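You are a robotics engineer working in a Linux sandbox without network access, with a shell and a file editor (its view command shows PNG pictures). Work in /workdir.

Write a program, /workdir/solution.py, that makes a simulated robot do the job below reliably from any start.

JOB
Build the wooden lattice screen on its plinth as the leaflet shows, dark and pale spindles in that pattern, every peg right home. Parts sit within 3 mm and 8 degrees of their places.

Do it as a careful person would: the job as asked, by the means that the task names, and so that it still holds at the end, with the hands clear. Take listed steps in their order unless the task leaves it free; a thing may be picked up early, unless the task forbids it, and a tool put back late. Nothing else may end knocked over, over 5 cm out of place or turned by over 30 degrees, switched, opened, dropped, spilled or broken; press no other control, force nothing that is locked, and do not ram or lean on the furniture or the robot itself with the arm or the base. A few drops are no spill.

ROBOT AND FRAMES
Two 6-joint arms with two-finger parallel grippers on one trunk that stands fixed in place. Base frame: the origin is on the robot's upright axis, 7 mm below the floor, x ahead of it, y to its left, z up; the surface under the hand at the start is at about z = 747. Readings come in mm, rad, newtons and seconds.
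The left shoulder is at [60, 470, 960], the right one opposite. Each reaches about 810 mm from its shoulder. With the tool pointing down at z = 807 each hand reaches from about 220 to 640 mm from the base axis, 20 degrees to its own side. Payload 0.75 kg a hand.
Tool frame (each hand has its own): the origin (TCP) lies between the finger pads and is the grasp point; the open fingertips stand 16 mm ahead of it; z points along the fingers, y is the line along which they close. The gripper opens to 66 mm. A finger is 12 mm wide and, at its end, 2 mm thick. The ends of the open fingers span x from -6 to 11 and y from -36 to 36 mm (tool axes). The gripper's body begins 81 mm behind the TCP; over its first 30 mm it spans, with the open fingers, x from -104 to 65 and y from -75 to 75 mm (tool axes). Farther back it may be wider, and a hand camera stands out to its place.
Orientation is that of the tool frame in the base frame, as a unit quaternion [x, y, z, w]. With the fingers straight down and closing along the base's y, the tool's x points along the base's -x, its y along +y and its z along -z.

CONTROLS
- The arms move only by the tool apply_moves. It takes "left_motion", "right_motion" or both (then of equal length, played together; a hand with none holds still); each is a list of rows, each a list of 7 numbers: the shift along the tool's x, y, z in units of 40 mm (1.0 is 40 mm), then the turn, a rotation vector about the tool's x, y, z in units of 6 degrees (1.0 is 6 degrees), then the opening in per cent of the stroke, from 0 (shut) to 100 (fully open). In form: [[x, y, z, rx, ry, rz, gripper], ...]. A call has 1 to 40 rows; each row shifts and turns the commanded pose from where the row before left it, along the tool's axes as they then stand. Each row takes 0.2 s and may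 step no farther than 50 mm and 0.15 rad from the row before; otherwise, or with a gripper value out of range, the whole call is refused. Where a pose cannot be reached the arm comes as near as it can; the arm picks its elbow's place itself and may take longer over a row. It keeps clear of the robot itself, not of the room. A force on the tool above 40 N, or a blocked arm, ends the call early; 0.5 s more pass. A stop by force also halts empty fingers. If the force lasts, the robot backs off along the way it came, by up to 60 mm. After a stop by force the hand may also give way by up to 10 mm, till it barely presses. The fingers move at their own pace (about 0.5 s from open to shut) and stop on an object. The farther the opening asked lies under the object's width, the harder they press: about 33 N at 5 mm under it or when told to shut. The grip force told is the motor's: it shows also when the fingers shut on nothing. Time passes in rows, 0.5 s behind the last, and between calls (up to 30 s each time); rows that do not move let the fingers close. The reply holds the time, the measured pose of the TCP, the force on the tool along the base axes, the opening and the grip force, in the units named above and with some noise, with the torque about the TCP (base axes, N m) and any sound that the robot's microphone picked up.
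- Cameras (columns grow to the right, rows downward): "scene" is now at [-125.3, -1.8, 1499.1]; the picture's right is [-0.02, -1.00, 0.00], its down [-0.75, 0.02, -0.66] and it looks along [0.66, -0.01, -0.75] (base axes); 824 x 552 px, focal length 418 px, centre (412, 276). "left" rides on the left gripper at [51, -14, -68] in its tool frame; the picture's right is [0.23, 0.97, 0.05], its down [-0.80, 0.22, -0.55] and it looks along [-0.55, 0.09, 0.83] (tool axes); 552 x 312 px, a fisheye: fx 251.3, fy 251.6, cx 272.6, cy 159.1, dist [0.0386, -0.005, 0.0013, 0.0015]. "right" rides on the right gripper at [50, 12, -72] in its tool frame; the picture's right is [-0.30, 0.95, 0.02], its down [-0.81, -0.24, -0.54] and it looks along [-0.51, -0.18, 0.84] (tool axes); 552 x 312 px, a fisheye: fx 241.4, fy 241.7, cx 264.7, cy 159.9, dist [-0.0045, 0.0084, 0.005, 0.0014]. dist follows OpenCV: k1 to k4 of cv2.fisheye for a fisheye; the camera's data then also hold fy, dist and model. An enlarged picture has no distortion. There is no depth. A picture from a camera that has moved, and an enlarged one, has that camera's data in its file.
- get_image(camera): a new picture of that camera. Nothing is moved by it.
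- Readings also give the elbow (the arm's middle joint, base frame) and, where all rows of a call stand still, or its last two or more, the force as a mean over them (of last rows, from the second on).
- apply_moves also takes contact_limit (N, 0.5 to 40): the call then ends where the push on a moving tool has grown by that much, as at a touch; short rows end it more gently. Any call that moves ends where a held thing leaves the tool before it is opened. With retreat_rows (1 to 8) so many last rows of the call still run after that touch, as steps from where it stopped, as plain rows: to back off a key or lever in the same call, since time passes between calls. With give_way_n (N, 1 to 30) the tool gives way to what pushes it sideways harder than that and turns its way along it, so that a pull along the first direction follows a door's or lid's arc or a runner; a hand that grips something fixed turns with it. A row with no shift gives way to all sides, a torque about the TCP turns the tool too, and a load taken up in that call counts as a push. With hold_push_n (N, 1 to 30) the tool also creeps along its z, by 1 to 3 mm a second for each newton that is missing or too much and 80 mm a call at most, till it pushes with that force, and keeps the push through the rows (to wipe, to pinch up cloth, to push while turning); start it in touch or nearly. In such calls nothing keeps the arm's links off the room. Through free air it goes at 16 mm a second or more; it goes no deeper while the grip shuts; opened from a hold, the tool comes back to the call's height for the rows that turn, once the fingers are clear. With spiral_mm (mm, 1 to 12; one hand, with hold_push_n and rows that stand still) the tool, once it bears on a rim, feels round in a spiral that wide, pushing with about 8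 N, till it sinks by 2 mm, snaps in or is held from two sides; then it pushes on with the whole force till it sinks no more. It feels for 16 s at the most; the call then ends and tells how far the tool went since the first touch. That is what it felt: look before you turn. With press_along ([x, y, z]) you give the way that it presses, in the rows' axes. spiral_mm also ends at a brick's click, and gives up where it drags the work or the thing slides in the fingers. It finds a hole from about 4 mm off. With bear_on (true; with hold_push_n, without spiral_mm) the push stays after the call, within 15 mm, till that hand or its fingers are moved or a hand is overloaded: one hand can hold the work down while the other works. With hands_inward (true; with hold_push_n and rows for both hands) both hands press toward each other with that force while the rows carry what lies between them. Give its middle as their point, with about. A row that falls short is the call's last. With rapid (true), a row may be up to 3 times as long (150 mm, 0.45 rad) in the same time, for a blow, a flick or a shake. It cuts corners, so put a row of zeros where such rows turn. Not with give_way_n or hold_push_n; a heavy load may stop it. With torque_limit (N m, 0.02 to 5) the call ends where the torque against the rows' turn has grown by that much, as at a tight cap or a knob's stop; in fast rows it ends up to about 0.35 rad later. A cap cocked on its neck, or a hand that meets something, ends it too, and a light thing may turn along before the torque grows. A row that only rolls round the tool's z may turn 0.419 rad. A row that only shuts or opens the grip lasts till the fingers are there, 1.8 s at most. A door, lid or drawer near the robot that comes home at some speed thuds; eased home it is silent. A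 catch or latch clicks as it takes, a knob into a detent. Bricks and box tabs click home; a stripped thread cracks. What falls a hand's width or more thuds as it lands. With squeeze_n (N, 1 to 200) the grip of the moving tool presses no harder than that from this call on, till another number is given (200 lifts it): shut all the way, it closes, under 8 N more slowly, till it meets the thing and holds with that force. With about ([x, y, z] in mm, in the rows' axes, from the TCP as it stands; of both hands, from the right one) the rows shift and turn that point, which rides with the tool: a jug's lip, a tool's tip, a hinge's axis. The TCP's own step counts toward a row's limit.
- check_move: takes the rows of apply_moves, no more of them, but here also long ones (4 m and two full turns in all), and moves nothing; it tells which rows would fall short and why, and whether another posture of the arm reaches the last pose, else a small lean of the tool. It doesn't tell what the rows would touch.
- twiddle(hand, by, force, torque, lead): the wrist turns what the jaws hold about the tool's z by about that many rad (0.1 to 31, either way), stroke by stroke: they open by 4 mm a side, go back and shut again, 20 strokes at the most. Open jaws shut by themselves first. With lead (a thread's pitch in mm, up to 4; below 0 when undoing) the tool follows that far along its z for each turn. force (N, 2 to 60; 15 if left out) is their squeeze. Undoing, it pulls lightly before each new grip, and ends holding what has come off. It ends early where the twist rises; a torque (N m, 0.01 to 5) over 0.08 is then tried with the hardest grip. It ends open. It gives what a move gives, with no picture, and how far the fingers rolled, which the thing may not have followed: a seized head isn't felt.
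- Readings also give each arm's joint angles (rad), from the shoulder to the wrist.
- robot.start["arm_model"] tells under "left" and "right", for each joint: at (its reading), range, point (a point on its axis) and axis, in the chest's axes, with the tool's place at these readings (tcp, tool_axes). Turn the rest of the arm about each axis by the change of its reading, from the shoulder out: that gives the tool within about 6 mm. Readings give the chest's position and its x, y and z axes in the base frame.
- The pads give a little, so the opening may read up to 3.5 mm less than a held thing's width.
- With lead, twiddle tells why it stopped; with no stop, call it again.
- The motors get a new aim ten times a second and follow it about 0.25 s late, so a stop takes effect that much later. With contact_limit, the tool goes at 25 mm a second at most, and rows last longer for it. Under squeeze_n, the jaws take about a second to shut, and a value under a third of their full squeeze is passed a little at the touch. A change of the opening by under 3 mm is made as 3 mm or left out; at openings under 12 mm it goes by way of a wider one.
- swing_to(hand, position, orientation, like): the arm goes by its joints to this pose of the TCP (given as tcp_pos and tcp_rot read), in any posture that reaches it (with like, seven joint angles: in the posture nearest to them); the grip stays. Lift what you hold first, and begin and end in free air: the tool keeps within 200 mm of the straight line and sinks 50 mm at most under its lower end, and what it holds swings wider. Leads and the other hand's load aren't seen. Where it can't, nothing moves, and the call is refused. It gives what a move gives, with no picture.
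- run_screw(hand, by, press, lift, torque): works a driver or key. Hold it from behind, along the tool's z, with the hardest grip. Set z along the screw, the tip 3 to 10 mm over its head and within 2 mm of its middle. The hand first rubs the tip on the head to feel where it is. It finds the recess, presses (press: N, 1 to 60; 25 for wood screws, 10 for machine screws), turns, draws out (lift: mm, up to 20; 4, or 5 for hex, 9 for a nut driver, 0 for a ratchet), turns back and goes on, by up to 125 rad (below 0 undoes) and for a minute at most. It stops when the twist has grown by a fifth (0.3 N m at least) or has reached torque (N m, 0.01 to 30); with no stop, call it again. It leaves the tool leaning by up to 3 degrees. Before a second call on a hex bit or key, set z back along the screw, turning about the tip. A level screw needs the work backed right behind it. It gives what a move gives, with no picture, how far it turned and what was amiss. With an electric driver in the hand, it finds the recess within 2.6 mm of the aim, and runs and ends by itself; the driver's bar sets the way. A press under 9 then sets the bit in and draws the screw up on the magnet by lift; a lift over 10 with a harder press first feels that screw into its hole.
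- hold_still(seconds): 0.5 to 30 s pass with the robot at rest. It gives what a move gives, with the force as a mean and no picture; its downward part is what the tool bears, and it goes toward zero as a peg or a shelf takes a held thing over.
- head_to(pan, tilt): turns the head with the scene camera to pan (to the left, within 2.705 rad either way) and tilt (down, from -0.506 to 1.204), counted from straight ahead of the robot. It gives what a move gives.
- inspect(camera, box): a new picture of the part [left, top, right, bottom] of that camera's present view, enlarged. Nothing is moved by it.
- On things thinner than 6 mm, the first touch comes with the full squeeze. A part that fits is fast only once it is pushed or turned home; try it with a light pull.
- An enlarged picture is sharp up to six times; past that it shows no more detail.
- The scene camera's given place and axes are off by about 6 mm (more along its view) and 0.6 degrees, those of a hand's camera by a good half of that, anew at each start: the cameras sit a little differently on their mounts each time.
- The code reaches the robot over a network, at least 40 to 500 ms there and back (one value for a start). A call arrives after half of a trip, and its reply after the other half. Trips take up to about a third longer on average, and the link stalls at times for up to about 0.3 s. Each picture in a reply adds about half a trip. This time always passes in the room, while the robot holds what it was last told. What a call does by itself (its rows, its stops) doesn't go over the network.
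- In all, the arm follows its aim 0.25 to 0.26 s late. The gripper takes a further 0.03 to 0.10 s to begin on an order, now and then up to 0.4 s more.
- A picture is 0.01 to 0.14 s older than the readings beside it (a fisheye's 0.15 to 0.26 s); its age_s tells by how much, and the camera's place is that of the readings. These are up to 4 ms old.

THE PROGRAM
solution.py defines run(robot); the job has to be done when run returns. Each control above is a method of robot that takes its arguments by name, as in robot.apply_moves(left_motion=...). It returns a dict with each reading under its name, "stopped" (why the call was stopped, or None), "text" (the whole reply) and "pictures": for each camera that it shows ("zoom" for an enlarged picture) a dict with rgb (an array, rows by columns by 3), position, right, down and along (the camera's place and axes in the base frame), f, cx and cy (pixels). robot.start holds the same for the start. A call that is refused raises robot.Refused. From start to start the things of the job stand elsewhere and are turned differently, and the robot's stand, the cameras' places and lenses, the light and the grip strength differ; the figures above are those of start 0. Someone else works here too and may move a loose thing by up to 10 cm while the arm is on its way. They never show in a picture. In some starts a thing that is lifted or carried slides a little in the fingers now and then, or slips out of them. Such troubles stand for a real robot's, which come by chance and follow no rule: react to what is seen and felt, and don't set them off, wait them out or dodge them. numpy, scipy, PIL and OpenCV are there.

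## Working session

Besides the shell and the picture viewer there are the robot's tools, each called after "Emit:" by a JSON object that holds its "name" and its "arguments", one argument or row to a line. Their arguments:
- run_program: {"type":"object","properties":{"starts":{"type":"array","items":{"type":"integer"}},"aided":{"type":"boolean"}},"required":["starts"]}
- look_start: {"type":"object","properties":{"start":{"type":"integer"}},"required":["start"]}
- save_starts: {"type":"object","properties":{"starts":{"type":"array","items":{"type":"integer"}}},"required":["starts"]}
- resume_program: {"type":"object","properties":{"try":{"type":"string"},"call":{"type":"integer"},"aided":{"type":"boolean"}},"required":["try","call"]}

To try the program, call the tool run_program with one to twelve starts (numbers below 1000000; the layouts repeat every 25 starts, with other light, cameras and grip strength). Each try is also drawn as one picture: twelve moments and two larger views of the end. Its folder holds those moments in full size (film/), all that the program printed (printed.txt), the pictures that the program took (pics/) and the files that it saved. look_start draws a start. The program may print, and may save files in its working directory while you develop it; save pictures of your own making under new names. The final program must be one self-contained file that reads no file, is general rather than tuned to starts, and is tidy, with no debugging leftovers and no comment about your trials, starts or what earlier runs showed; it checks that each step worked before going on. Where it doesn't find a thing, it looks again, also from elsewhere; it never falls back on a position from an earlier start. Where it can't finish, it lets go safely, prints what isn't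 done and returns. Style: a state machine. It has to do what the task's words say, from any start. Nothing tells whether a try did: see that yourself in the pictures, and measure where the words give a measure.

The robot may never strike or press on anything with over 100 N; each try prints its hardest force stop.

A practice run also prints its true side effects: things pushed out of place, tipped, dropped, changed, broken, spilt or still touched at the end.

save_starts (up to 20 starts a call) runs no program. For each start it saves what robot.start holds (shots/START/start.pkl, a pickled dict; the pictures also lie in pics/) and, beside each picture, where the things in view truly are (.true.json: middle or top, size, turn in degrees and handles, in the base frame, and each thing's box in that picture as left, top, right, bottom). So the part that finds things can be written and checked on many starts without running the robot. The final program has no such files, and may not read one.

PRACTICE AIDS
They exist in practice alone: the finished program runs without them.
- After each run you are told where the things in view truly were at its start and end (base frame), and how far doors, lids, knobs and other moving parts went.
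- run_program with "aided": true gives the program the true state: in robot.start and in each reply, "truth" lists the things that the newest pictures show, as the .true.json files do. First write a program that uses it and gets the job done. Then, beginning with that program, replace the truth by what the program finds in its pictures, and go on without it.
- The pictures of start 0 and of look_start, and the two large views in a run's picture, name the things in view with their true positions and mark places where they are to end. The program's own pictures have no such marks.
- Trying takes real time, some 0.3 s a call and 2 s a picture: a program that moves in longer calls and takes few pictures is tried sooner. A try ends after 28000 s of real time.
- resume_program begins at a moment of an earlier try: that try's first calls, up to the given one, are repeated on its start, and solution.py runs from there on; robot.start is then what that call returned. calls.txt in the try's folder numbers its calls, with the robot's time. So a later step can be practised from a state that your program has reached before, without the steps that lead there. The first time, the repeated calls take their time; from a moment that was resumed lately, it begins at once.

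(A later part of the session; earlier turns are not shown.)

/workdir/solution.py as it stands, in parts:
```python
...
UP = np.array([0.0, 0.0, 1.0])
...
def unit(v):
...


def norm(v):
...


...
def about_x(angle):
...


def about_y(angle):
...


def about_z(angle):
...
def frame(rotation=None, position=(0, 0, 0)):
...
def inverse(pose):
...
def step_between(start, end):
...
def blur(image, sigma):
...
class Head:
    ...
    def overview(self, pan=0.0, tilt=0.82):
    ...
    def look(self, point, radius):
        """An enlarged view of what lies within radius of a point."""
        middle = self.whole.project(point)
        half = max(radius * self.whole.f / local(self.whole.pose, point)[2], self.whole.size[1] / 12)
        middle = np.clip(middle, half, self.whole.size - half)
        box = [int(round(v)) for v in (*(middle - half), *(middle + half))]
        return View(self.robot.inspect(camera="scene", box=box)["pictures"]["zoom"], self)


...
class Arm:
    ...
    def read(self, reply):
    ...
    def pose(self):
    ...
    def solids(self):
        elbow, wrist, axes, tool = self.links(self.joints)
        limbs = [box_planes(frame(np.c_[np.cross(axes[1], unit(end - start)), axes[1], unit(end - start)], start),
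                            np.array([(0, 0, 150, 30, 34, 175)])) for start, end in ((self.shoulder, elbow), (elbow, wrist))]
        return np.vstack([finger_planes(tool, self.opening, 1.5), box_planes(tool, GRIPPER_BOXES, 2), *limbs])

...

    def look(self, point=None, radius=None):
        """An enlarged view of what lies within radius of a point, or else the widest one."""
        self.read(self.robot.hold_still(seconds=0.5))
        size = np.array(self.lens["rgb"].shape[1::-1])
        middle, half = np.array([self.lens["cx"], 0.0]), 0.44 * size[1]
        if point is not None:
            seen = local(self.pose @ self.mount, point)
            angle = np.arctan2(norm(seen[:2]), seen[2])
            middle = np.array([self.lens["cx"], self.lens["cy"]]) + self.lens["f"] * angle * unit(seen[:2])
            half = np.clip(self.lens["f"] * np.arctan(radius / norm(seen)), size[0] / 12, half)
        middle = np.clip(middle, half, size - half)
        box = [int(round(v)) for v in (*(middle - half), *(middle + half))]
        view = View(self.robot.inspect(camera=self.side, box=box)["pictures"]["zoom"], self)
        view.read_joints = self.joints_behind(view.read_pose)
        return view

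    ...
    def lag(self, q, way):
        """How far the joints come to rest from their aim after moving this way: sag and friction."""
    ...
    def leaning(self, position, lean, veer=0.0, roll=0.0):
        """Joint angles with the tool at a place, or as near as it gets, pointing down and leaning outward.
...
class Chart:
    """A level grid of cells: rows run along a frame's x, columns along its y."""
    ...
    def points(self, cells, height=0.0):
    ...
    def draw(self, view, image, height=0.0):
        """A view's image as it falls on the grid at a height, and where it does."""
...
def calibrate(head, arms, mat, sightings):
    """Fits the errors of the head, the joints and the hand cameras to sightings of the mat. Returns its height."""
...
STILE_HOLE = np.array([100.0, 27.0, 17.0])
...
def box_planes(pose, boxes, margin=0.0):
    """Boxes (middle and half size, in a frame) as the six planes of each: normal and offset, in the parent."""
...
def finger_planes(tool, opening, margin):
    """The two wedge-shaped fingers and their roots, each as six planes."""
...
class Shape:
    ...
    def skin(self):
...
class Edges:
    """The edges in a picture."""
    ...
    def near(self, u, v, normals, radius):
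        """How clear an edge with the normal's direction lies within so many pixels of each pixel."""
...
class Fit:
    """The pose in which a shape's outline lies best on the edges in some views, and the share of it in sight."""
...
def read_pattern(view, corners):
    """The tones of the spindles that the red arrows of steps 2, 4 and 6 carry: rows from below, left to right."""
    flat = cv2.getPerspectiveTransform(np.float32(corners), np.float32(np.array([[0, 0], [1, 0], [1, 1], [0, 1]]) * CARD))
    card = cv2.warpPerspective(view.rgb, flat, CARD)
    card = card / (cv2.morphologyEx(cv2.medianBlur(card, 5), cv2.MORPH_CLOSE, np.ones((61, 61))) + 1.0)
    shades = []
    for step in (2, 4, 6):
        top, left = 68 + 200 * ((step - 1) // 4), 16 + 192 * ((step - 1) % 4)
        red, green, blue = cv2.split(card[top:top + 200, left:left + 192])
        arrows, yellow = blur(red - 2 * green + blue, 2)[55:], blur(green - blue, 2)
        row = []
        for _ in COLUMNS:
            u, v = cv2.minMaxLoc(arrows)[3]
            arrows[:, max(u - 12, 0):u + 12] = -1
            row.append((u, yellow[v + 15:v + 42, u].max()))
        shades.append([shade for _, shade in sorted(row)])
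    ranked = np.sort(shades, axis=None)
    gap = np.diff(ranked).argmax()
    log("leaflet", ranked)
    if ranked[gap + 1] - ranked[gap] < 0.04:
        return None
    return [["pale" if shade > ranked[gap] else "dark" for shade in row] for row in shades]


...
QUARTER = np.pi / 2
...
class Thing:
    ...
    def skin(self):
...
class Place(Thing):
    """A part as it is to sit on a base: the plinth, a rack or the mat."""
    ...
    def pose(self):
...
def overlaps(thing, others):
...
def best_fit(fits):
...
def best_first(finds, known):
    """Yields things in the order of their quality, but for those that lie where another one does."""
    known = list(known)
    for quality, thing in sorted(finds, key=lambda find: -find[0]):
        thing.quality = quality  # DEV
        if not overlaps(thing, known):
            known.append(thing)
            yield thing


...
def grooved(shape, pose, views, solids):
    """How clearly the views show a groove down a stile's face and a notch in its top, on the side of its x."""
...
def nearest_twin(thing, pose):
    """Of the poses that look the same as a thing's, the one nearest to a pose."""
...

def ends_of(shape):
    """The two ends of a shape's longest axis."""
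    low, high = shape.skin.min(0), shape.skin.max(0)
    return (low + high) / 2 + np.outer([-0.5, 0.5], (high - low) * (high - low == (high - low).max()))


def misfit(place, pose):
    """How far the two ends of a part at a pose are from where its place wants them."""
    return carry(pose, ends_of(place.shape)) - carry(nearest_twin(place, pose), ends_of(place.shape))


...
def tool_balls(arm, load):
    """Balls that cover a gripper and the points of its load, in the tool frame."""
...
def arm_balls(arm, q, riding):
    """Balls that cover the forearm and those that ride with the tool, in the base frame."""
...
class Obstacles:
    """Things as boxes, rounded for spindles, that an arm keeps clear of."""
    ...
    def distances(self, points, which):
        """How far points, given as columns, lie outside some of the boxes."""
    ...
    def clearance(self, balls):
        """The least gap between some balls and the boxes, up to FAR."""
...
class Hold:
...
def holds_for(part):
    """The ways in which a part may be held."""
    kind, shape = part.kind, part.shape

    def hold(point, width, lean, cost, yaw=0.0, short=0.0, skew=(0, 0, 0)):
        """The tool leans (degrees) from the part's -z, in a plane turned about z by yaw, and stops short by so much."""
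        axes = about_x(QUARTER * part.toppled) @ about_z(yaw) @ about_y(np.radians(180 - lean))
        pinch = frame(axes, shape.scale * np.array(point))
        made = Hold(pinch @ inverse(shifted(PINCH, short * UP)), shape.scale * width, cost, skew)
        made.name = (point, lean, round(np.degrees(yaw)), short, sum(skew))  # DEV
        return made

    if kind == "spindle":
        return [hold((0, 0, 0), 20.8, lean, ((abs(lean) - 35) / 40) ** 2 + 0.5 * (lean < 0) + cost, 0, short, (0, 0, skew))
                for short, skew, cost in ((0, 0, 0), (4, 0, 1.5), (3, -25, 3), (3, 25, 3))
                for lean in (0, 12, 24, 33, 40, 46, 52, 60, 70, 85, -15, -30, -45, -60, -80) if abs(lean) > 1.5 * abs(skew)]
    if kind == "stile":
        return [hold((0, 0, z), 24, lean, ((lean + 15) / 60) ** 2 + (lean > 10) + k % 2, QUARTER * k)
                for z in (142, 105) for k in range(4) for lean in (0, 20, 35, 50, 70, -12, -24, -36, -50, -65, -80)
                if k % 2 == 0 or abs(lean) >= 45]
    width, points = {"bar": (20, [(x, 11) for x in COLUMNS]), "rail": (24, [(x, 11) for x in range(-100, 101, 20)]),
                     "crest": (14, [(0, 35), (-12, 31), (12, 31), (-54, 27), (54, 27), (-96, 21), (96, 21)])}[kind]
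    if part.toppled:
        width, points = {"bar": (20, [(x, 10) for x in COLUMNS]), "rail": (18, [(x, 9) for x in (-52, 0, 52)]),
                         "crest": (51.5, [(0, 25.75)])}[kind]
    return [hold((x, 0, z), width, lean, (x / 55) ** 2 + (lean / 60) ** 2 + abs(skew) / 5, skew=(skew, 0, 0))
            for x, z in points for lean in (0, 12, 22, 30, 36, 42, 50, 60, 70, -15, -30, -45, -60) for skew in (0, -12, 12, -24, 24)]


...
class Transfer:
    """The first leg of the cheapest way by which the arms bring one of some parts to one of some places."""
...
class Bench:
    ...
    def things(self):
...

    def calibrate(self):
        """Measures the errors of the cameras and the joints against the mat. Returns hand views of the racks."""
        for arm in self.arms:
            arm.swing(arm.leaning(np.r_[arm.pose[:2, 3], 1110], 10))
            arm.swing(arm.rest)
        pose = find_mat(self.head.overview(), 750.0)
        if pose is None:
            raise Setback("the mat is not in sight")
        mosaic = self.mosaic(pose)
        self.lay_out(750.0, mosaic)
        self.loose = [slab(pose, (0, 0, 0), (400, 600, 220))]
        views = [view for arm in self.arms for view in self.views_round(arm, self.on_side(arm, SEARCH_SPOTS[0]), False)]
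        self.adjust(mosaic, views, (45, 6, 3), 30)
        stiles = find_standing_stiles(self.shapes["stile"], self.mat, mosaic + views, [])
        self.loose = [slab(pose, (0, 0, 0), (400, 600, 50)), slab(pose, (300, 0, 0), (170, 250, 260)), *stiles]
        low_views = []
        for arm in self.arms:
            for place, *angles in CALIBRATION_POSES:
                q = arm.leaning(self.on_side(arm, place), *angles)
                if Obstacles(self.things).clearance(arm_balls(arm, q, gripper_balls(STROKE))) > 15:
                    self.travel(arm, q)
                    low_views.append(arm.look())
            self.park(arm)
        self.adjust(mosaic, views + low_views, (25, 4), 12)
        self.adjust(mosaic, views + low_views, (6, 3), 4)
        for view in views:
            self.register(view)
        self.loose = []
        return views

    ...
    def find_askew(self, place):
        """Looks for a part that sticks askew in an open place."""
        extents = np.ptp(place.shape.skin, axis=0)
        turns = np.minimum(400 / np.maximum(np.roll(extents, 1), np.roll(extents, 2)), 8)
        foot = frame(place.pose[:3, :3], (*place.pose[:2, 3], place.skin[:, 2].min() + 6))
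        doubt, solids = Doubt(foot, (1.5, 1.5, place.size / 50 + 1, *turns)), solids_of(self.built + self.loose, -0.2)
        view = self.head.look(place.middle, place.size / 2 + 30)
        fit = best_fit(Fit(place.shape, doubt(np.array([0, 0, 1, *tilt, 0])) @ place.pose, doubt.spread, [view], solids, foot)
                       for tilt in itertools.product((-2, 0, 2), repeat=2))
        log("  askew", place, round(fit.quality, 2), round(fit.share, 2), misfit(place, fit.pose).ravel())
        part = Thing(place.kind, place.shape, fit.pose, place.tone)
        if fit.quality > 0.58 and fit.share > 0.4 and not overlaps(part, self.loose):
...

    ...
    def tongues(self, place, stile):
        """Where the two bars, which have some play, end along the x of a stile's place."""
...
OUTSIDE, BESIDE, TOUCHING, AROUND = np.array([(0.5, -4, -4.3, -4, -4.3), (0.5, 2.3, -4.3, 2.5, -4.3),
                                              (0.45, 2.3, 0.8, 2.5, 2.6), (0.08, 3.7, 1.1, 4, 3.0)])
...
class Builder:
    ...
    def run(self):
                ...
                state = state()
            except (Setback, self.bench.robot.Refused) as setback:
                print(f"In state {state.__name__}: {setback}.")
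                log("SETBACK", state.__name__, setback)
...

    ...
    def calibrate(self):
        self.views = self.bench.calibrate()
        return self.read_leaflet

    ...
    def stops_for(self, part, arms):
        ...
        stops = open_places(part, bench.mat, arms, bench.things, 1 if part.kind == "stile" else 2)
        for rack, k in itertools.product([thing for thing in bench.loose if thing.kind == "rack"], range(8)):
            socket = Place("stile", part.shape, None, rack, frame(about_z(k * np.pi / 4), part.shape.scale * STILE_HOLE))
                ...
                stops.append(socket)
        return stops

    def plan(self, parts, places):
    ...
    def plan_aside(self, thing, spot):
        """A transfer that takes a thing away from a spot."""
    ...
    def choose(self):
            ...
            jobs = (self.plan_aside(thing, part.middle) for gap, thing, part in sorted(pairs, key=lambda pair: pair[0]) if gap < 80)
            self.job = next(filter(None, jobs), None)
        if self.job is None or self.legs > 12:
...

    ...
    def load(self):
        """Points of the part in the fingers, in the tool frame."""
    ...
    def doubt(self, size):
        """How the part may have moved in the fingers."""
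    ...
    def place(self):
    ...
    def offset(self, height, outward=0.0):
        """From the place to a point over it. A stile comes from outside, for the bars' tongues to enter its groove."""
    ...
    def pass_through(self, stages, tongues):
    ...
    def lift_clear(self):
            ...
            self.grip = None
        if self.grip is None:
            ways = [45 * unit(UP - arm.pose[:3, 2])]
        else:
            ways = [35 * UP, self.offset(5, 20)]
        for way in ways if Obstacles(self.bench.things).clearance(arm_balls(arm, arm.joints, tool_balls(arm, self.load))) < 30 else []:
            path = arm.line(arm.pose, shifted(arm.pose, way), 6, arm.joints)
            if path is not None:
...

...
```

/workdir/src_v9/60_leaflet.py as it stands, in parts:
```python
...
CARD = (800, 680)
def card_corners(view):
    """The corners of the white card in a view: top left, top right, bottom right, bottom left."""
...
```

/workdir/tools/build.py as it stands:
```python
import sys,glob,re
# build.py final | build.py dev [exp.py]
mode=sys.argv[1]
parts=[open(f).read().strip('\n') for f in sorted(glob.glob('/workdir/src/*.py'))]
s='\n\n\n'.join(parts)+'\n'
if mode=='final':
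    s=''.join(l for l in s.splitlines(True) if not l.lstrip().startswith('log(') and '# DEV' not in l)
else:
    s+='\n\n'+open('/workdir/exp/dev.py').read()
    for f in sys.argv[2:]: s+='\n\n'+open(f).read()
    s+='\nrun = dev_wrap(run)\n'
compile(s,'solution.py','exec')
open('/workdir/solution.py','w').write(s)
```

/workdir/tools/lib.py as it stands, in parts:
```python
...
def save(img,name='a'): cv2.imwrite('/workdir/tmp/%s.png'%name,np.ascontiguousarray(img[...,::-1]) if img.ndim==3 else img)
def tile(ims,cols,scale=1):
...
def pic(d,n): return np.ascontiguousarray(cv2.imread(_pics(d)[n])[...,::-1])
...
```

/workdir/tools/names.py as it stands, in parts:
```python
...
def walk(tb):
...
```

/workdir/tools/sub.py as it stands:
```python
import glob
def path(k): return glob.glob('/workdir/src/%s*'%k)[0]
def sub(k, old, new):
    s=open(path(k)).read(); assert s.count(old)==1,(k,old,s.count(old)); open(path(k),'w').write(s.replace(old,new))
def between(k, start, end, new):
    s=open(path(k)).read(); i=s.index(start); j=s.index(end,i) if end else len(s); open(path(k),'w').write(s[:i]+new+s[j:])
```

```bash
cd /workdir && cat > tmp/e.py <<'E'
exec(open('/workdir/tools/sub.py').read())
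between('30','def greenness','def like_felt','')
E
python3 tmp/e.py; python3 tools/build.py final; wc solution.py; python3 -m pyflakes solution.py; python3 -m pycodestyle --max-line-length=130 solution.py 2>&1 | head; awk 'length>120' solution.py | wc -l; awk 'length>130 {print FILENAME": "FNR": "length}' solution.py; python3 - <<'E'
import ast,collections
t=ast.parse(open('/workdir/solution.py').read())
st=collections.Counter(); ld=collections.Counter()
for n in ast.walk(t):
    if isinstance(n,ast.Attribute): (st if isinstance(n.ctx,ast.Store) else ld)[n.attr]+=1
print('attrs never read',[a for a in st if a not in ld])
names={n.id for n in ast.walk(t) if isinstance(n,ast.Name) and isinstance(n.ctx,ast.Load)}
print('globals',[x.id for n in t.body if isinstance(n,ast.Assign) for x in ast.walk(n.targets[0]) if isinstance(x,ast.Name) and x.id not in names])
for f in ast.walk(t):
    if isinstance(f,ast.FunctionDef):
        L={n.id for n in ast.walk(f) if isinstance(n,ast.Name) and isinstance(n.ctx,ast.Load)}
        S={n.id for n in ast.walk(f) if isinstance(n,ast.Name) and isinstance(n.ctx,ast.Store)}|{a.arg for a in f.args.args}
        if S-L-{'_','self'}: print(f.name,S-L-{'_','self'})
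        if f.name not in names and f.name not in ld: print('unused',f.name)
E
grep -n "arm.look(\|overview(\|\.force\|\.report" solution.py | cut -c1-140; sed -n 1,175p src/40_shapes.py
```

```text
  2643  15946 130775 solution.py
python3.13: No module named pycodestyle
39
solution.py: 1248: 143
solution.py: 1281: 139
solution.py: 1629: 133
solution.py: 2191: 131
solution.py: 2192: 132
solution.py: 2540: 135
solution.py: 2602: 134
attrs never read ['force', 'report']
globals []
best_first {'quality'}
unused __init__
unused __init__
unused __init__
unused __init__
unused __init__
unused __init__
unused __init__
unused __init__
unused __init__
unused __init__
unused __call__
unused __init__
unused __init__
unused __init__
unused __init__
unused __str__
unused __init__
unused __init__
unused __init__
unused __init__
unused __init__
unused __init__
unused __init__
unused __init__
177:    def overview(self, pan=0.0, tilt=0.82):
277:        self.force = np.array(reply.get(self.side + "_mean force", reply[self.side + "_ft_force"]))
279:        self.report = reply["text"]
1890:                views.append(arm.look())
1914:        pose = find_mat(self.head.overview(), 750.0)
1930:                    low_views.append(arm.look())
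2053:        gauging = Gauging(scene, arm.look(), seat, others, frame(position=place.pose[:3, 3]), part, doubt, error)
2202:        views = [self.arm.look(), bench.head.look(part.middle, part.size / 2 + 25)]
2472:        views = [arm.look(), bench.head.look(part.middle, part.size / 2 + 25)]
2504:        views = [self.arm.look(), bench.head.look(place.middle, place.size / 2 + 25)]
# ---------------------------------------------------------------- the shapes of the parts

COLUMNS = np.array([-78.0, -26.0, 26.0, 78.0])
POSTS = np.array([-130.0, 130.0])
SPINDLE_PROFILE = [(4.4, 10.4), (7.05, 9.05), (9.5, 5.4), (10.9, 6.8), (12, 4.6), (13.9, 4.6), (15.4, 7.4),
                   (17.7, 8.35), (20, 7.8), (20.01, 3.9), (27.75, 3.9), (29, 2.65), (29.01, 0)]
ARCHES = [(0, 30, 39.5), (56, 24, 27.5), (-56, 24, 27.5), (98, 16, 17.5), (-98, 16, 17.5)]
CHAMFER = 1.05
STILE_HOLE = np.array([100.0, 27.0, 17.0])


def carry_planes(pose, planes):
    """Planes (normal and offset) given in a frame, in that frame's parent."""
    normals = planes[..., :3] @ pose[:3, :3].T
    return np.concatenate([normals, planes[..., 3:] + normals @ pose[:3, 3:]], -1)


def box_planes(pose, boxes, margin=0.0):
    """Boxes (middle and half size, in a frame) as the six planes of each: normal and offset, in the parent."""
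    normals = np.vstack([pose[:3, :3].T, -pose[:3, :3].T])
    offsets = carry(pose, boxes[:, :3]) @ normals.T + np.tile(boxes[:, 3:], 2) + margin
    return np.concatenate([np.broadcast_to(normals, (len(boxes), 6, 3)), offsets[..., None]], -1)


def finger_planes(tool, opening, margin):
    """The two wedge-shaped fingers and their roots, each as six planes."""
    wedges = []
    for side in (-1, 1):
        normals = unit([(0, -side, -0.1), (0, side, 0.41), (1, 0, 0.2), (-1, 0, 0.42), (0, 0, 1), (0, 0, -1)])
        y = side * opening / 2
        points = np.array([(0, y, 17), (0, y + 1.5 * side, 17), (8, 0, 17), (-0.5, 0, 17), (0, 0, 17), (0, 0, -45)])
        normals = normals @ tool[:3, :3].T
        wedges.append(np.c_[normals, (normals * carry(tool, points)).sum(1) + margin])
    roots = np.array([(0, side * (opening / 2 + 16), -52, 29, 10, 11) for side in (-1, 1)])
    return np.vstack([wedges, box_planes(tool, roots, margin)])


def heights_over(points, solids):
    """How far each point lies outside each of the six planes of each solid."""
    planes = np.float32(solids).reshape(-1, 4)
    return (planes[:, :3] @ np.float32(points).T - planes[:, 3:]).reshape(len(solids), 6, len(points))


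def hidden(points, eye, solids):
    """Which points the eye cannot see for the solids."""
    heights = heights_over(points, solids)
    rate = heights_over(eye[None], solids) - heights + 1e-9
    crossing = -heights / rate
    return (np.where(rate < 0, crossing, 0).max(1) < np.where(rate > 0, crossing, 1).min(1)).any(0)


def gaps(points, solids):
    """About how far each point lies outside each solid."""
    return heights_over(points, solids).max(1)


def box_points(boxes, spacing):
    """Points spread over the faces of boxes."""
    points = []
    for box in boxes:
        steps = (np.linspace(-1, 1, int(2 * half / spacing) + 2) for half in box[3:])
        grid = np.array(list(itertools.product(*steps)))
        points.append(box[:3] + box[3:] * grid[np.abs(grid).max(1) == 1])
    return np.vstack(points)


def strokes(corners, spacing):
    """Points and tangents along a chain of straight lines."""
    rows = []
    for start, end in zip(np.array(corners, float), np.array(corners[1:], float)):
        count = int(np.clip(np.sqrt(norm(end - start) * 20) / spacing, 1, 40))
        rows += [np.r_[start + (end - start) * (k + 0.5) / count, unit(end - start)] for k in range(count)]
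    return np.array(rows)


class Turned:
    """A body turned about z, given by pairs of height and radius from the bottom up."""

    def __init__(self, profile):
        self.profile = profile
        self.flanks = strokes(profile, 2.6)
        slopes, rings = unit(np.diff(profile, axis=0)), []
        for corner, before, after in zip(profile[1:], slopes, slopes[1:]):
            bend = before[1] * after[0] - before[0] * after[1]
            if bend > 0:
                angles = np.linspace(0, 2 * np.pi, int(8 + 3 * corner[1]), endpoint=False)
                rings += [(*corner, angle, bend, *before, *after) for angle in angles]
        self.rings = np.array(rings)

    def contour(self, eye):
        """Points and tangents of the outline and of the sharp rims."""
        far, bearing = norm(eye[:2]) + 1e-6, heading(eye)
        z, r, dz, dr = self.flanks.T
        cosine = (r + dr * (eye[2] - z) / np.maximum(dz, 1e-6)) / far
        rows = []
        for angle in bearing + np.arccos(np.clip(cosine, -1, 1)) * [[-1], [1]]:
            c, s = np.cos(angle), np.sin(angle)
            rows.append(np.array([r * c, r * s, z, dr * c, dr * s, dz]).T[np.abs(cosine) < 1])
        z, r, angle, bend = self.rings[:, :4].T
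        before, after = (dz * (far * np.cos(angle) - r) > dr * (eye[2] - z)
                         for dz, dr in (self.rings[:, 4:6].T, self.rings[:, 6:].T))
        c, s = np.cos(bearing + angle), np.sin(bearing + angle)
        rows.append(np.array([r * c, r * s, z, -s, c, 0 * c]).T[np.where(bend > 0.9, before | after, before ^ after)])
        return np.vstack(rows)

    def hides(self, points, eye):
        march = points[:, None] + unit(eye - points)[:, None] * 0.7 * 1.21 ** np.arange(22)[:, None]
        radii = np.interp(march[..., 2], *self.profile.T, left=0, right=0)
        return (np.hypot(march[..., 0], march[..., 1]) < radii - 0.15).any(1)


class Shape:
    """A part's form at a scale: boxes that hold it, sharp edges, holes from above and turned sections."""

    def __init__(self, scale):
        self.scale = scale
        self.blocks = np.zeros((0, 6))
        self.boxes = np.zeros((0, 6))
        self.edges = np.zeros((0, 6))
        self.holes = np.zeros((0, 4))
        self.turned = []

    def add_box(self, middle, half):
        self.boxes = np.vstack([self.boxes, self.scale * np.r_[middle, half]])

    def add_edges(self, corners):
        self.edges = np.vstack([self.edges, strokes(self.scale * np.array(corners), 4.0)])

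    def add_block(self, middle, half):
        self.add_box(middle, half)
        self.blocks = np.vstack([self.blocks, self.boxes[-1]])
        for axis, a, b in itertools.product(range(3), (-1, 1), (-1, 1)):
            self.add_edges([middle + np.roll([end, a, b], axis) * half for end in (-1, 1)])

    def add_holes(self, xs, y, z, radius):
        self.holes = np.vstack([self.holes, [self.scale * np.array([x, y, z, radius]) for x in xs]])

    def add_turned(self, profile):
        self.turned.append(Turned(self.scale * np.array(profile, float)))

    def skin(self):
        return box_points(self.boxes, 7)

    def aspects(self):
        """Short outlines as seen from afar, at every ten degrees from z toward x."""
        outlines = [np.hstack(self.outline(about_y(np.radians(angle))[:, 2] * 500)) for angle in range(0, 91, 10)]
        return np.array([rows[np.linspace(0, len(rows) - 1, 48).astype(int)] for rows in outlines])

    def rims(self, eye):
        """The outline of the dark of each hole."""
        angles = np.arange(16) * np.pi / 8
        out = np.c_[np.cos(angles), np.sin(angles), 0 * angles]
        rims = self.holes[:, None, :3] + self.holes[:, None, 3:] * out
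        facing = ((eye - rims) * (UP - out)).sum(-1, keepdims=True) > 0
        rims = rims + CHAMFER * self.scale * np.where(facing, -UP, out)
        rows = np.concatenate([rims, np.broadcast_to(np.cross(UP, out), rims.shape)], -1)
        return rows[unit(eye - self.holes[:, :3])[:, 2] > 0.3].reshape(-1, 6)

    def outline(self, eye):
        """Points and tangents of the edges that show from an eye, all in the part's frame."""
        rows = np.vstack([self.edges, *(body.contour(eye) for body in self.turned)])
        rows = np.vstack([rows[~hidden(rows[:, :3], eye, box_planes(frame(), self.blocks, -0.15))], self.rims(eye)])
        for body in self.turned:
            rows = rows[~body.hides(rows[:, :3], eye)]
        return rows[:, :3], rows[:, 3:]


def make_shapes(scale):
    """The shapes of the kit. Long parts lie along their x, with the origin in the middle of the underside."""
    shapes = {kind: Shape(scale) for kind in ("plinth", "spindle", "bar", "stile", "rail", "crest", "rack")}
    plinth, spindle, bar, stile, rail, crest, rack = shapes.values()
    plinth.add_block((0, 0, 6), (159.5, 49.5, 5.5))
python3.13: No module named pyflakes
```

```bash
cd /workdir && python3 - <<'E'
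import glob,numpy as np
G=[]
for p in sorted(glob.glob('/workdir/runs/0[23]*/out.txt')):
    for l in open(p):
        if '] leaflet' in l:
            r=np.array(l[l.rindex('[')+1:l.rindex(']')].split(),float); d=np.diff(r); G.append((round(d[5]/np.delete(d,5).max(),1),round(d[5],2),int(d.argmax()),p.split('/')[3]))
print(len(G),sorted(G)[:6])
E
awk 'length>120 {print FILENAME":"FNR": "$0}' src/*.py | grep -v "log(\|# DEV"
```

```text
61 [(np.float64(1.3), np.float64(0.05), 5, '035_start22'), (np.float64(1.3), np.float64(0.08), 5, '024_start2'), (np.float64(1.4), np.float64(0.07), 5, '035_start56'), (np.float64(1.5), np.float64(0.06), 5, '024_start19'), (np.float64(1.5), np.float64(0.06), 5, '024_start22'), (np.float64(1.6), np.float64(0.08), 5, '030_start30')]
src/20_arm.py:115:                             np.array([(0, 0, 150, 30, 34, 175)])) for start, end in ((self.shoulder, elbow), (elbow, wrist))]
src/20_arm.py:194:         """Passes through joint postures, aiming past each by what the joints will lag. In free air it learns from the miss."""
src/60_leaflet.py:40:     flat = cv2.getPerspectiveTransform(np.float32(corners), np.float32(np.array([[0, 0], [1, 0], [1, 1], [0, 1]]) * CARD))
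src/62_finding.py:104:         drawn = [Chart(mat.pose, self.chart.low, mat.HALF + [-17, 103], 1.5).draw(view, blur(view.rgb, 1)) for view in views]
src/62_finding.py:108:         self.edges = np.float32([blur(cv2.dilate(clear * seen, np.ones((3, 3))), 0.7) for clear in Edges(rgb).clear])[:, :rows, :columns] / 255
src/62_finding.py:113:         self.wood = np.float32(np.where(seen * on_mat > 0, np.clip((logs - felt) @ [5, -5, 0] - 0.6, 0, 1), self.UNTOLD))
src/62_finding.py:141:                 score = 0.4 * cv2.matchTemplate(wood[:, band[0]:band[-1] + 127], inner / inner.sum() - 0.6 * rim / rim.sum(), cv2.TM_CCORR)
src/62_finding.py:147:                 for k, (i, j), weight in zip(bins, np.round(cells + [63, 63 + band[0]]).astype(int), weights / weights.sum()):
src/62_finding.py:198:     again = Fit(shape, fit.pose, np.r_[2, 2, np.maximum(spread[2:5], (3, 2, 0.7)), 0.4, spread[6:]], views, solids, about)
src/62_finding.py:205:     """Yields the long things of a kind that lie on whichever face: first those on the level, then those on other things."""
src/62_finding.py:236:             steps = np.where(seen[:, None, ::5], norm(tones[:, 1:5, None] - tones[:, None, ::5]), 1).min(2) * seen[:, 1:5]
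src/62_finding.py:244:     return turns[np.argmax([grooved(stile.shape, stile.pose @ turns[k], views, solids) + trust * (k == 0) for k in range(4)])]
src/70_planning.py:115:         return [hold((0, 0, 0), 20.8, lean, ((abs(lean) - 35) / 40) ** 2 + 0.5 * (lean < 0) + cost, 0, short, (0, 0, skew))
src/70_planning.py:117:                 for lean in (0, 12, 24, 33, 40, 46, 52, 60, 70, 85, -15, -30, -45, -60, -80) if abs(lean) > 1.5 * abs(skew)]
src/70_planning.py:128:             for x, z in points for lean in (0, 12, 22, 30, 36, 42, 50, 60, 70, -15, -30, -45, -60) for skew in (0, -12, 12, -24, 24)]
src/70_planning.py:219:         ways = [about_z(k * np.pi / 4) @ about_x(roll) @ about_y(-QUARTER) for k in range(8) for roll in (-QUARTER, 0, QUARTER)]
src/70_planning.py:231:         room = obstacles.distances(np.float32(points.reshape(-1, 3).T), slice(None)).min(0).reshape(len(spots), -1).min(1)
src/70_planning.py:237:     return [Place(part.kind, part.shape, part.tone, mat, shifted(resting(part.shape, way), spot)) for way, spot in chosen]
src/75_bench.py:4: SEARCH_SPOTS = np.array([(-70, 320, 20), (-60, 110, 20), (-150, 330, 20), (40, 280, 20), (-170, 100, 20), (60, 90, 20)], float)
src/75_bench.py:171:                 part, others = parts[place], [parts.get(thing, thing) for thing in self.built + self.loose if thing is not place]
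src/75_bench.py:185:             starts = [hinge @ frame(about_x(lean)) @ inverse(hinge) @ bar.pose for lean in (0, -0.17, 0.17, -0.34, 0.34)]
src/75_bench.py:202:         fit = best_fit(Fit(place.shape, doubt(np.array([0, 0, 1, *tilt, 0])) @ place.pose, doubt.spread, [view], solids, foot)
src/75_bench.py:253:             fit = Fit(bar.shape, bar.pose, (3, 2.5, 0.3, 1, 0.1, 1), [view], solids, frame(bar.pose[:3, :3], bar.middle))
src/80_builder.py:11:     """The places of the parts on the plinth, in the order of the leaflet. A row begins where it is farthest from the arms."""
src/80_builder.py:19:     return [Place(kind, shapes[kind], tone, plinth, frame(about_z(np.pi * (x > 0)), plinth.shape.scale * np.array([x, 0, z])))
src/80_builder.py:83:             socket = Place("stile", part.shape, None, rack, frame(about_z(k * np.pi / 4), part.shape.scale * STILE_HOLE))
src/80_builder.py:84:             if part.kind == "stile" and not overlaps(socket, [thing for thing in bench.loose if thing not in (part, rack)]):
src/80_builder.py:123:             pairs = [(norm(thing.skin - part.middle).min(), thing, part) for part in parts for thing in loose if thing is not part]
src/80_builder.py:124:             jobs = (self.plan_aside(thing, part.middle) for gap, thing, part in sorted(pairs, key=lambda pair: pair[0]) if gap < 80)
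src/80_builder.py:139:         fit = Fit(part.shape, part.pose, (1.5, 1.5, 1, *[150 / part.size] * 3), views, solids, frame(position=part.middle))
src/80_builder.py:194:         """Lifts the part. One that stands askew is first drawn along its pegs, and one that slides is planned for anew."""
src/80_builder.py:353:         """Lays one lip against the tongues and turns the other round them. If a bar is pushed along, the stile backs off."""
src/80_builder.py:354:         tongues, lip = self.bench.tongues(self.place, self.held), self.grip @ frame(position=self.lip(self.side).mean(0))
src/80_builder.py:369:         self.pass_through(np.vstack([np.linspace(way[-1], TOUCHING, 10), np.linspace(TOUCHING, BESIDE, 8), OUTSIDE]), tongues)
src/80_builder.py:375:         """Lowers the part past the height at which pegs meet their holes, and works them in. Returns whether they went."""
src/80_builder.py:379:                 forces = [push * self.inward + side * np.cross(UP, self.inward) - 2 * UP for side in (0, 0, 0.3, -0.3, 0)]
src/80_builder.py:488:         for way in ways if Obstacles(self.bench.things).clearance(arm_balls(arm, arm.joints, tool_balls(arm, self.load))) < 30 else []:
src/80_builder.py:521:         places.sort(key=lambda stop: stop.risk + norm(step_between(nearest_twin(stop, pose), pose) / np.repeat([500, 5], 3)))
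src/80_builder.py:551:         job = Transfer(bench.arms, bench.leaning[-1:], [place], [thing for thing in bench.things if thing is not place], self.shunned)
```

```bash
cd /workdir && for d in 035_start22 024_start2 035_start56 024_start19 030_start30; do grep -h "\] leaflet" runs/$d/out.txt; done; cat > tmp/t.py <<'E'
exec(open('/workdir/tools/lib.py').read())
import re
class V: pass
cards=[]
for p in sorted(glob.glob('/workdir/runs/0[23]*/out.txt')):
    d=p.split('/')[3]
    for l in open(p):
        if '] leaflet' in l:
            n=int(l[1:].split()[0])
            try: v=V(); v.rgb=pic(d,n)
            except Exception as e: continue
            c=card_corners(v)
            if c is not None: cards.append((d,v.rgb,c))
pickle.dump(cards,open('/workdir/ds/cards.pkl','wb')); print(len(cards))
ims=[]
for d,rgb,c in cards:
    if d in('035_start22','035_start56','030_start30'):
        flat = cv2.getPerspectiveTransform(np.float32(c), np.float32(np.array([[0, 0], [1, 0], [1, 1], [0, 1]]) * CARD))
        card=cv2.warpPerspective(rgb,flat,CARD)
        for step in(2,4,6):
            top, left = 68 + 200 * ((step - 1) // 4), 16 + 192 * ((step - 1) % 4)
            ims.append(cv2.resize(card[top:top+200,left:left+192],None,fx=2,fy=2))
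save(tile(ims,3))
E
python3 tmp/t.py
```

```text
[84 116s] leaflet [0.09 0.1  0.12 0.12 0.13 0.13 0.18 0.2  0.24 0.24 0.24 0.25]
[77 96s] leaflet [0.09 0.1  0.13 0.13 0.13 0.13 0.21 0.21 0.27 0.27 0.28 0.28]
[84 126s] leaflet [0.13 0.13 0.16 0.16 0.17 0.17 0.24 0.25 0.3  0.3  0.3  0.31]
[75 83s] leaflet [0.1  0.12 0.14 0.14 0.14 0.15 0.21 0.23 0.27 0.27 0.27 0.28]
[77 96s] leaflet [0.09 0.09 0.12 0.12 0.12 0.13 0.21 0.21 0.26 0.26 0.27 0.27]
61
```

View /workdir/tmp/a.png

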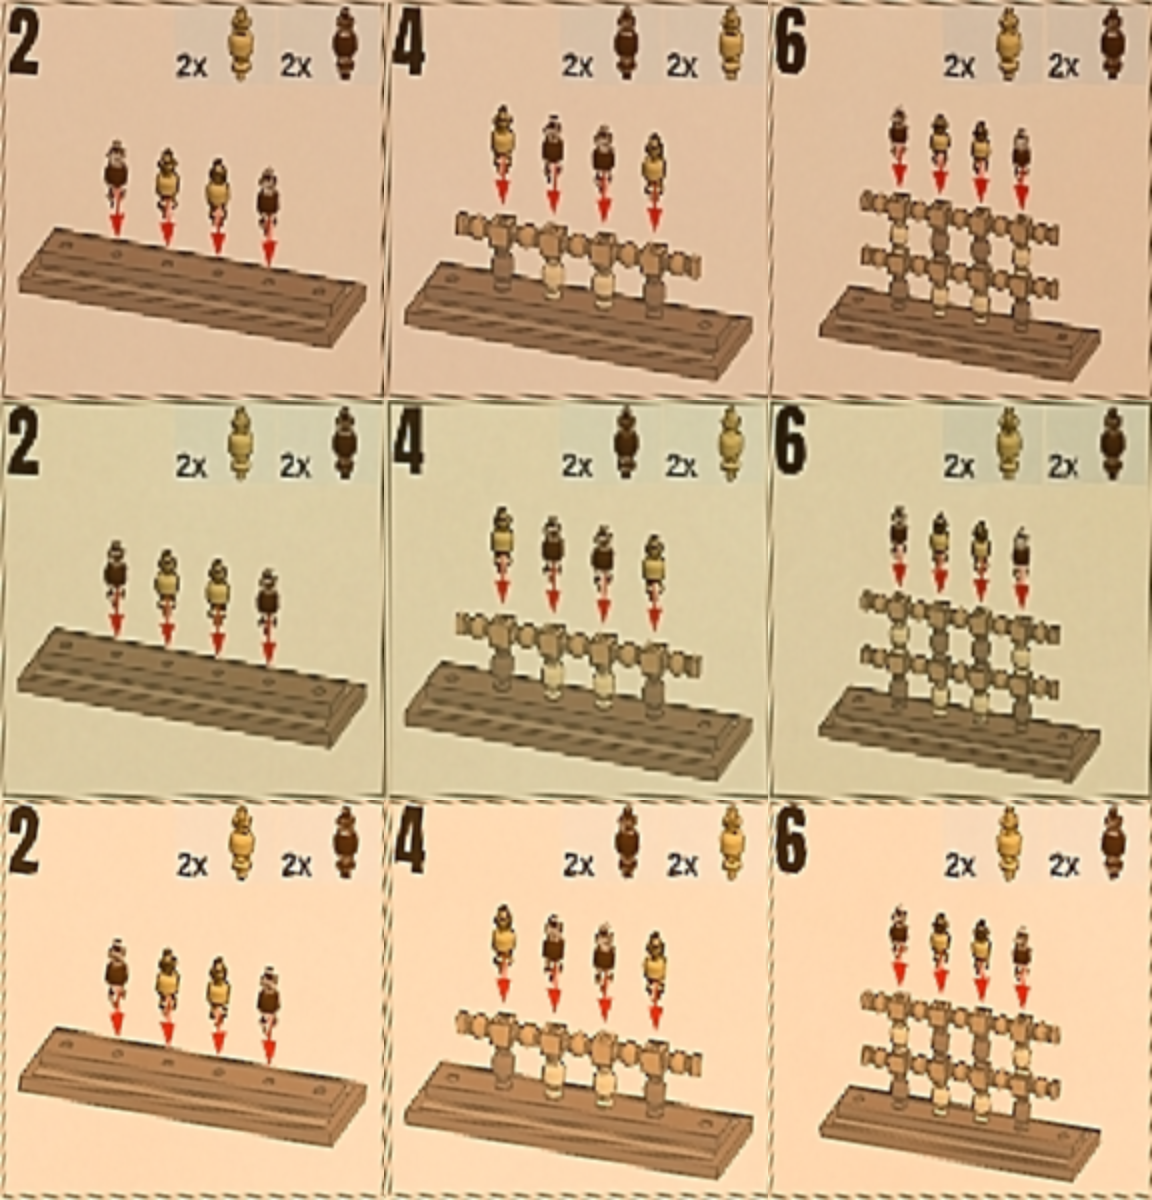

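```bash
cd /workdir && cat > tmp/e.py <<'E'
exec(open('/workdir/tools/sub.py').read())
sub('60','''    ranked = np.sort(shades, axis=None)
''','''    shades = shades / np.maximum(np.max(shades, 1, keepdims=True), 0.72 * np.max(shades))
    ranked = np.sort(shades, axis=None)
''')
sub('60','< 0.04:','< 0.15:')
sub('60','''    flat = cv2.getPerspectiveTransform(np.float32(corners), np.float32(np.array([[0, 0], [1, 0], [1, 1], [0, 1]]) * CARD))
''','''    square = np.array([[0, 0], [1, 0], [1, 1], [0, 1]])
    flat = cv2.getPerspectiveTransform(np.float32(corners), np.float32(square * CARD))
''')
# arm
sub('20','''        self.force = np.array(reply.get(self.side + "_mean force", reply[self.side + "_ft_force"]))
''','')
sub('20','''        self.report = reply["text"]
''','')
between('20','        limbs = [box_planes(','        return np.vstack([finger_planes(tool','''        limbs = []
        for start, end in ((self.shoulder, elbow), (elbow, wrist)):
            along = unit(end - start)
            limb = frame(np.c_[np.cross(axes[1], along), axes[1], along], start)
            limbs.append(box_planes(limb, np.array([(0, 0, 150, 30, 34, 175)])))
''')
between('20','    def look(self, point=None','        middle = np.clip(middle, half','''    def look(self):
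        """An enlarged view of the fingers and of what lies before them."""
        self.read(self.robot.hold_still(seconds=0.5))
        size = np.array(self.lens["rgb"].shape[1::-1])
        middle, half = np.array([self.lens["cx"], 0.0]), 0.44 * size[1]
''')
sub('20','Passes through joint postures, aiming past each by what the joints will lag. In free air it learns from the miss.','Passes through postures, aiming past each by what the joints lag. In free air it learns from the miss.')
# head
sub('10','''    def overview(self, pan=0.0, tilt=0.82):
        self.robot.head_to(pan=pan, tilt=tilt)''','''    def overview(self, pan):
        """Turns to the table. Returns the whole view, within which all later looks lie."""
        self.robot.head_to(pan=pan, tilt=0.82)''')
sub('75','    def calibrate(self):','    def calibrate(self, pan):')
sub('75','self.head.overview()','self.head.overview(pan)')
sub('80','''        self.views = self.bench.calibrate()
''','''        """Takes the measure of the robot and the mat, with the head turned another way at each new attempt."""
        self.views = self.bench.calibrate((0.0, 0.12, -0.12)[self.setbacks % 3])
''')
# shapes
between('70','def ends_of(shape):','def misfit','')
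sub('40','def make_shapes(scale):','''def ends_of(shape):
    """The two ends of a shape's longest axis."""
    low, high = shape.skin.min(0), shape.skin.max(0)
    return (low + high) / 2 + np.outer([-0.5, 0.5], (high - low) * (high - low == (high - low).max()))


def make_shapes(scale):''')
# finding
sub('62','''        drawn = [Chart(mat.pose, self.chart.low, mat.HALF + [-17, 103], 1.5).draw(view, blur(view.rgb, 1)) for view in views]
''','''        fine = Chart(mat.pose, self.chart.low, mat.HALF + [-17, 103], 1.5)
        drawn = [fine.draw(view, blur(view.rgb, 1)) for view in views]
''')
sub('62','''        self.edges = np.float32([blur(cv2.dilate(clear * seen, np.ones((3, 3))), 0.7) for clear in Edges(rgb).clear])[:, :rows, :columns] / 255
''','''        edges = [blur(cv2.dilate(clear * seen, np.ones((3, 3))), 0.7) for clear in Edges(rgb).clear]
        self.edges = np.float32(edges)[:, :rows, :columns] / 255
''')
sub('62','''        self.wood = np.float32(np.where(seen * on_mat > 0, np.clip((logs - felt) @ [5, -5, 0] - 0.6, 0, 1), self.UNTOLD))
''','''        wood = np.clip((logs - felt) @ [5, -5, 0] - 0.6, 0, 1)
        self.wood = np.float32(np.where(seen * on_mat > 0, wood, self.UNTOLD))
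''')
sub('62','''                score = 0.4 * cv2.matchTemplate(wood[:, band[0]:band[-1] + 127], inner / inner.sum() - 0.6 * rim / rim.sum(), cv2.TM_CCORR)
''','''                template = inner / inner.sum() - 0.6 * rim / rim.sum()
                score = 0.4 * cv2.matchTemplate(wood[:, band[0]:band[-1] + 127], template, cv2.TM_CCORR)
''')
sub('62','''                for k, (i, j), weight in zip(bins, np.round(cells + [63, 63 + band[0]]).astype(int), weights / weights.sum()):
''','''                cells = np.round(cells + [63, 63 + band[0]]).astype(int)
                for k, (i, j), weight in zip(bins, cells, weights / weights.sum()):
''')
sub('62','''    for quality, thing in sorted(finds, key=lambda find: -find[0]):
        thing.quality = quality  # DEV
''','''    for _, thing in sorted(finds, key=lambda find: -find[0]):
        thing.quality = _  # DEV
''')
sub('62','''    again = Fit(shape, fit.pose, np.r_[2, 2, np.maximum(spread[2:5], (3, 2, 0.7)), 0.4, spread[6:]], views, solids, about)
''','''    closer = np.r_[2, 2, np.maximum(spread[2:5], (3, 2, 0.7)), 0.4, spread[6:]]
    again = Fit(shape, fit.pose, closer, views, solids, about)
''')
sub('62','Yields the long things of a kind that lie on whichever face: first those on the level, then those on other things.','Yields the long things of a kind that lie on any face: first those on the level, then those propped up.')
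sub('62','''            steps = np.where(seen[:, None, ::5], norm(tones[:, 1:5, None] - tones[:, None, ::5]), 1).min(2) * seen[:, 1:5]
''','''            contrasts = norm(tones[:, 1:5, None] - tones[:, None, ::5])
            steps = np.where(seen[:, None, ::5], contrasts, 1).min(2) * seen[:, 1:5]
''')
sub('62','''    return turns[np.argmax([grooved(stile.shape, stile.pose @ turns[k], views, solids) + trust * (k == 0) for k in range(4)])]
''','''    scores = [grooved(stile.shape, stile.pose @ turns[k], views, solids) + trust * (k == 0) for k in range(4)]
    return turns[np.argmax(scores)]
''')
# planning
between('70','''        return [hold((0, 0, 0), 20.8''','''    if kind == "stile":
        return [hold''','''        leans = (0, 12, 24, 33, 40, 46, 52, 60, 70, 85, -15, -30, -45, -60, -80)
        costs = {lean: ((abs(lean) - 35) / 40) ** 2 + 0.5 * (lean < 0) for lean in leans}
        return [hold((0, 0, 0), 20.8, lean, costs[lean] + cost, 0, short, (0, 0, skew))
                for short, skew, cost in ((0, 0, 0), (4, 0, 1.5), (3, -25, 3), (3, 25, 3))
                for lean in leans if abs(lean) > 1.5 * abs(skew)]
''')
sub('70','-45, -60) for skew in (0, -12','-45, -60)\n            for skew in (0, -12')
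sub('70','about_y(-QUARTER) for k in range(8) for roll','about_y(-QUARTER)\n                for k in range(8) for roll')
sub('70','''        room = obstacles.distances(np.float32(points.reshape(-1, 3).T), slice(None)).min(0).reshape(len(spots), -1).min(1)
''','''        distances = obstacles.distances(np.float32(points.reshape(-1, 3).T), slice(None))
        room = distances.min(0).reshape(len(spots), -1).min(1)
''')
sub('70','way), spot)) for way, spot in chosen]','way), spot))\n            for way, spot in chosen]')
# bench
sub('75','(-150, 330, 20), (40, 280, 20)','(-150, 330, 20),\n                         (40, 280, 20)')
sub('75','''                part, others = parts[place], [parts.get''','''                part = parts[place]
                others = [parts.get''')
sub('75','''            starts = [hinge @ frame(about_x(lean)) @ inverse(hinge) @ bar.pose for lean in (0, -0.17, 0.17, -0.34, 0.34)]''','''            starts = [hinge @ frame(about_x(0.17 * k)) @ inverse(hinge) @ bar.pose for k in (0, -1, 1, -2, 2)]''')
between('75','        fit = best_fit(Fit(place.shape, doubt(np.array','        log("  askew"','''        starts = [doubt(np.array([0, 0, 1, *tilt, 0])) @ place.pose for tilt in itertools.product((-2, 0, 2), repeat=2)]
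        fit = best_fit(Fit(place.shape, start, doubt.spread, [view], solids, foot) for start in starts)
''')
sub('75','''            fit = Fit(bar.shape, bar.pose, (3, 2.5, 0.3, 1, 0.1, 1), [view], solids, frame(bar.pose[:3, :3], bar.middle))
''','''            about = frame(bar.pose[:3, :3], bar.middle)
            fit = Fit(bar.shape, bar.pose, (3, 2.5, 0.3, 1, 0.1, 1), [view], solids, about)
''')
# builder
sub('80','The places of the parts on the plinth, in the order of the leaflet. A row begins where it is farthest from the arms.',"The places on the plinth, in the leaflet's order. A row begins where it is farthest from the arms.")
sub('80','''    return [Place(kind, shapes[kind], tone, plinth, frame(about_z(np.pi * (x > 0)), plinth.shape.scale * np.array([x, 0, z])))
''','''    scale = plinth.shape.scale
    return [Place(kind, shapes[kind], tone, plinth, frame(about_z(np.pi * (x > 0)), (scale * x, 0, scale * z)))
''')
between('80','        for rack, k in itertools.product([thing','        return stops\n','''        racks = [thing for thing in bench.loose if thing.kind == "rack" and part.kind == "stile"]
        for rack, k in itertools.product(racks, range(8)):
            seat = frame(about_z(k * np.pi / 4), part.shape.scale * STILE_HOLE)
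            socket = Place("stile", part.shape, None, rack, seat)
            if not overlaps(socket, [thing for thing in bench.loose if thing not in (part, rack)]):
                stops.append(socket)
''')
between('80','            pairs = [(norm(thing.skin','            self.job = next(filter(None, jobs)','''            near = {(thing, part): norm(thing.skin - part.middle).min()
                    for part in parts for thing in loose if thing is not part}
            pairs = [pair for pair in sorted(near, key=near.get) if near[pair] < 80]
            jobs = (self.plan_aside(thing, part.middle) for thing, part in pairs)
''')
sub('80','''        fit = Fit(part.shape, part.pose, (1.5, 1.5, 1, *[150 / part.size] * 3), views, solids, frame(position=part.middle))
''','''        spread = (1.5, 1.5, 1, *[150 / part.size] * 3)
        fit = Fit(part.shape, part.pose, spread, views, solids, frame(position=part.middle))
''')
sub('80','Lifts the part. One that stands askew is first drawn along its pegs, and one that slides is planned for anew.','Lifts the part. One that stands askew is first drawn along its pegs; one that slides is planned anew.')
sub('80','Lays one lip against the tongues and turns the other round them. If a bar is pushed along, the stile backs off.','Lays one lip against the tongues and turns the other round them. If a bar is pushed along, it backs off.')
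sub('80','''        tongues, lip = self.bench.tongues(self.place, self.held), self.grip @ frame''','''        tongues = self.bench.tongues(self.place, self.held)
        lip = self.grip @ frame''')
sub('80','''        self.pass_through(np.vstack([np.linspace(way[-1], TOUCHING, 10), np.linspace(TOUCHING, BESIDE, 8), OUTSIDE]), tongues)
''','''        way_back = np.vstack([np.linspace(way[-1], TOUCHING, 10), np.linspace(TOUCHING, BESIDE, 8), OUTSIDE])
        self.pass_through(way_back, tongues)
''')
sub('80','Lowers the part past the height at which pegs meet their holes, and works them in. Returns whether they went.','Lowers the part past the height at which pegs meet their holes. Returns whether they were worked in.')
sub('80','''                forces = [push * self.inward + side * np.cross(UP, self.inward) - 2 * UP for side in (0, 0, 0.3, -0.3, 0)]
''','''                across = np.cross(UP, self.inward)
                forces = [push * self.inward + side * across - 2 * UP for side in (0, 0, 0.3, -0.3, 0)]
''')
sub('80','''        if self.grip is None:
            ways = [45 * unit(UP - arm.pose[:3, 2])]
        else:
            ways = [35 * UP, self.offset(5, 20)]
        for way in ways if Obstacles(self.bench.things).clearance(arm_balls(arm, arm.joints, tool_balls(arm, self.load))) < 30 else []:
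''','''        if Obstacles(self.bench.things).clearance(arm_balls(arm, arm.joints, tool_balls(arm, self.load))) > 30:
            return
        ways = [45 * unit(UP - arm.pose[:3, 2])] if self.grip is None else [35 * UP, self.offset(5, 20)]
        for way in ways:
''')
sub('80','''        places.sort(key=lambda stop: stop.risk + norm(step_between(nearest_twin(stop, pose), pose) / np.repeat([500, 5], 3)))
''','''        steps = {stop: step_between(nearest_twin(stop, pose), pose) / np.repeat([500, 5], 3) for stop in places}
        places.sort(key=lambda stop: stop.risk + norm(steps[stop]))
''')
sub('80','''        job = Transfer(bench.arms, bench.leaning[-1:], [place], [thing for thing in bench.things if thing is not place], self.shunned)
''','''        things = [thing for thing in bench.things if thing is not place]
        job = Transfer(bench.arms, bench.leaning[-1:], [place], things, self.shunned)
''')
sub('80','''            except (Setback, self.bench.robot.Refused) as setback:
                print(f"In state''','''            except (Setback, self.bench.robot.Refused, ValueError, cv2.error) as setback:
                print(f"In state''')
E
python3 tmp/e.py; python3 tools/build.py final; awk 'length>120 {print FNR": "$0}' solution.py; python3 tools/names.py; cat > tmp/t.py <<'E'
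exec(open('/workdir/tools/lib.py').read())
class V: pass
R=[]; P=set()
def log(*a): R.append(a[1])
for d,rgb,c in pickle.load(open('/workdir/ds/cards.pkl','rb')):
    v=V(); v.rgb=rgb; P.add(str(read_pattern(v,c)))
R=np.array(R); print(P,R.min(0),R.max(0),np.diff(R)[:,5].min(),np.delete(np.diff(R),5,1).max())
E
python3 tmp/t.py
```

```text
undefined set()
attrs ['Refused', '__name__', 'apply_moves', 'default_rng', 'get_image', 'head_to', 'hold_still', 'inspect', 'solve', 'svd', 'swing_to']
unused ['__str__', '__call__']
{"[['dark', 'pale', 'pale', 'dark'], ['pale', 'dark', 'dark', 'pale'], ['dark', 'pale', 'pale', 'dark']]"} [0.28 0.29 0.29 0.29 0.3  0.31 0.91 0.96 0.97 1.   1.   1.  ] [0.51 0.52 0.53 0.53 0.55 0.57 1.   1.   1.   1.   1.   1.  ] 0.37981275507407397 0.07526955618022058
```

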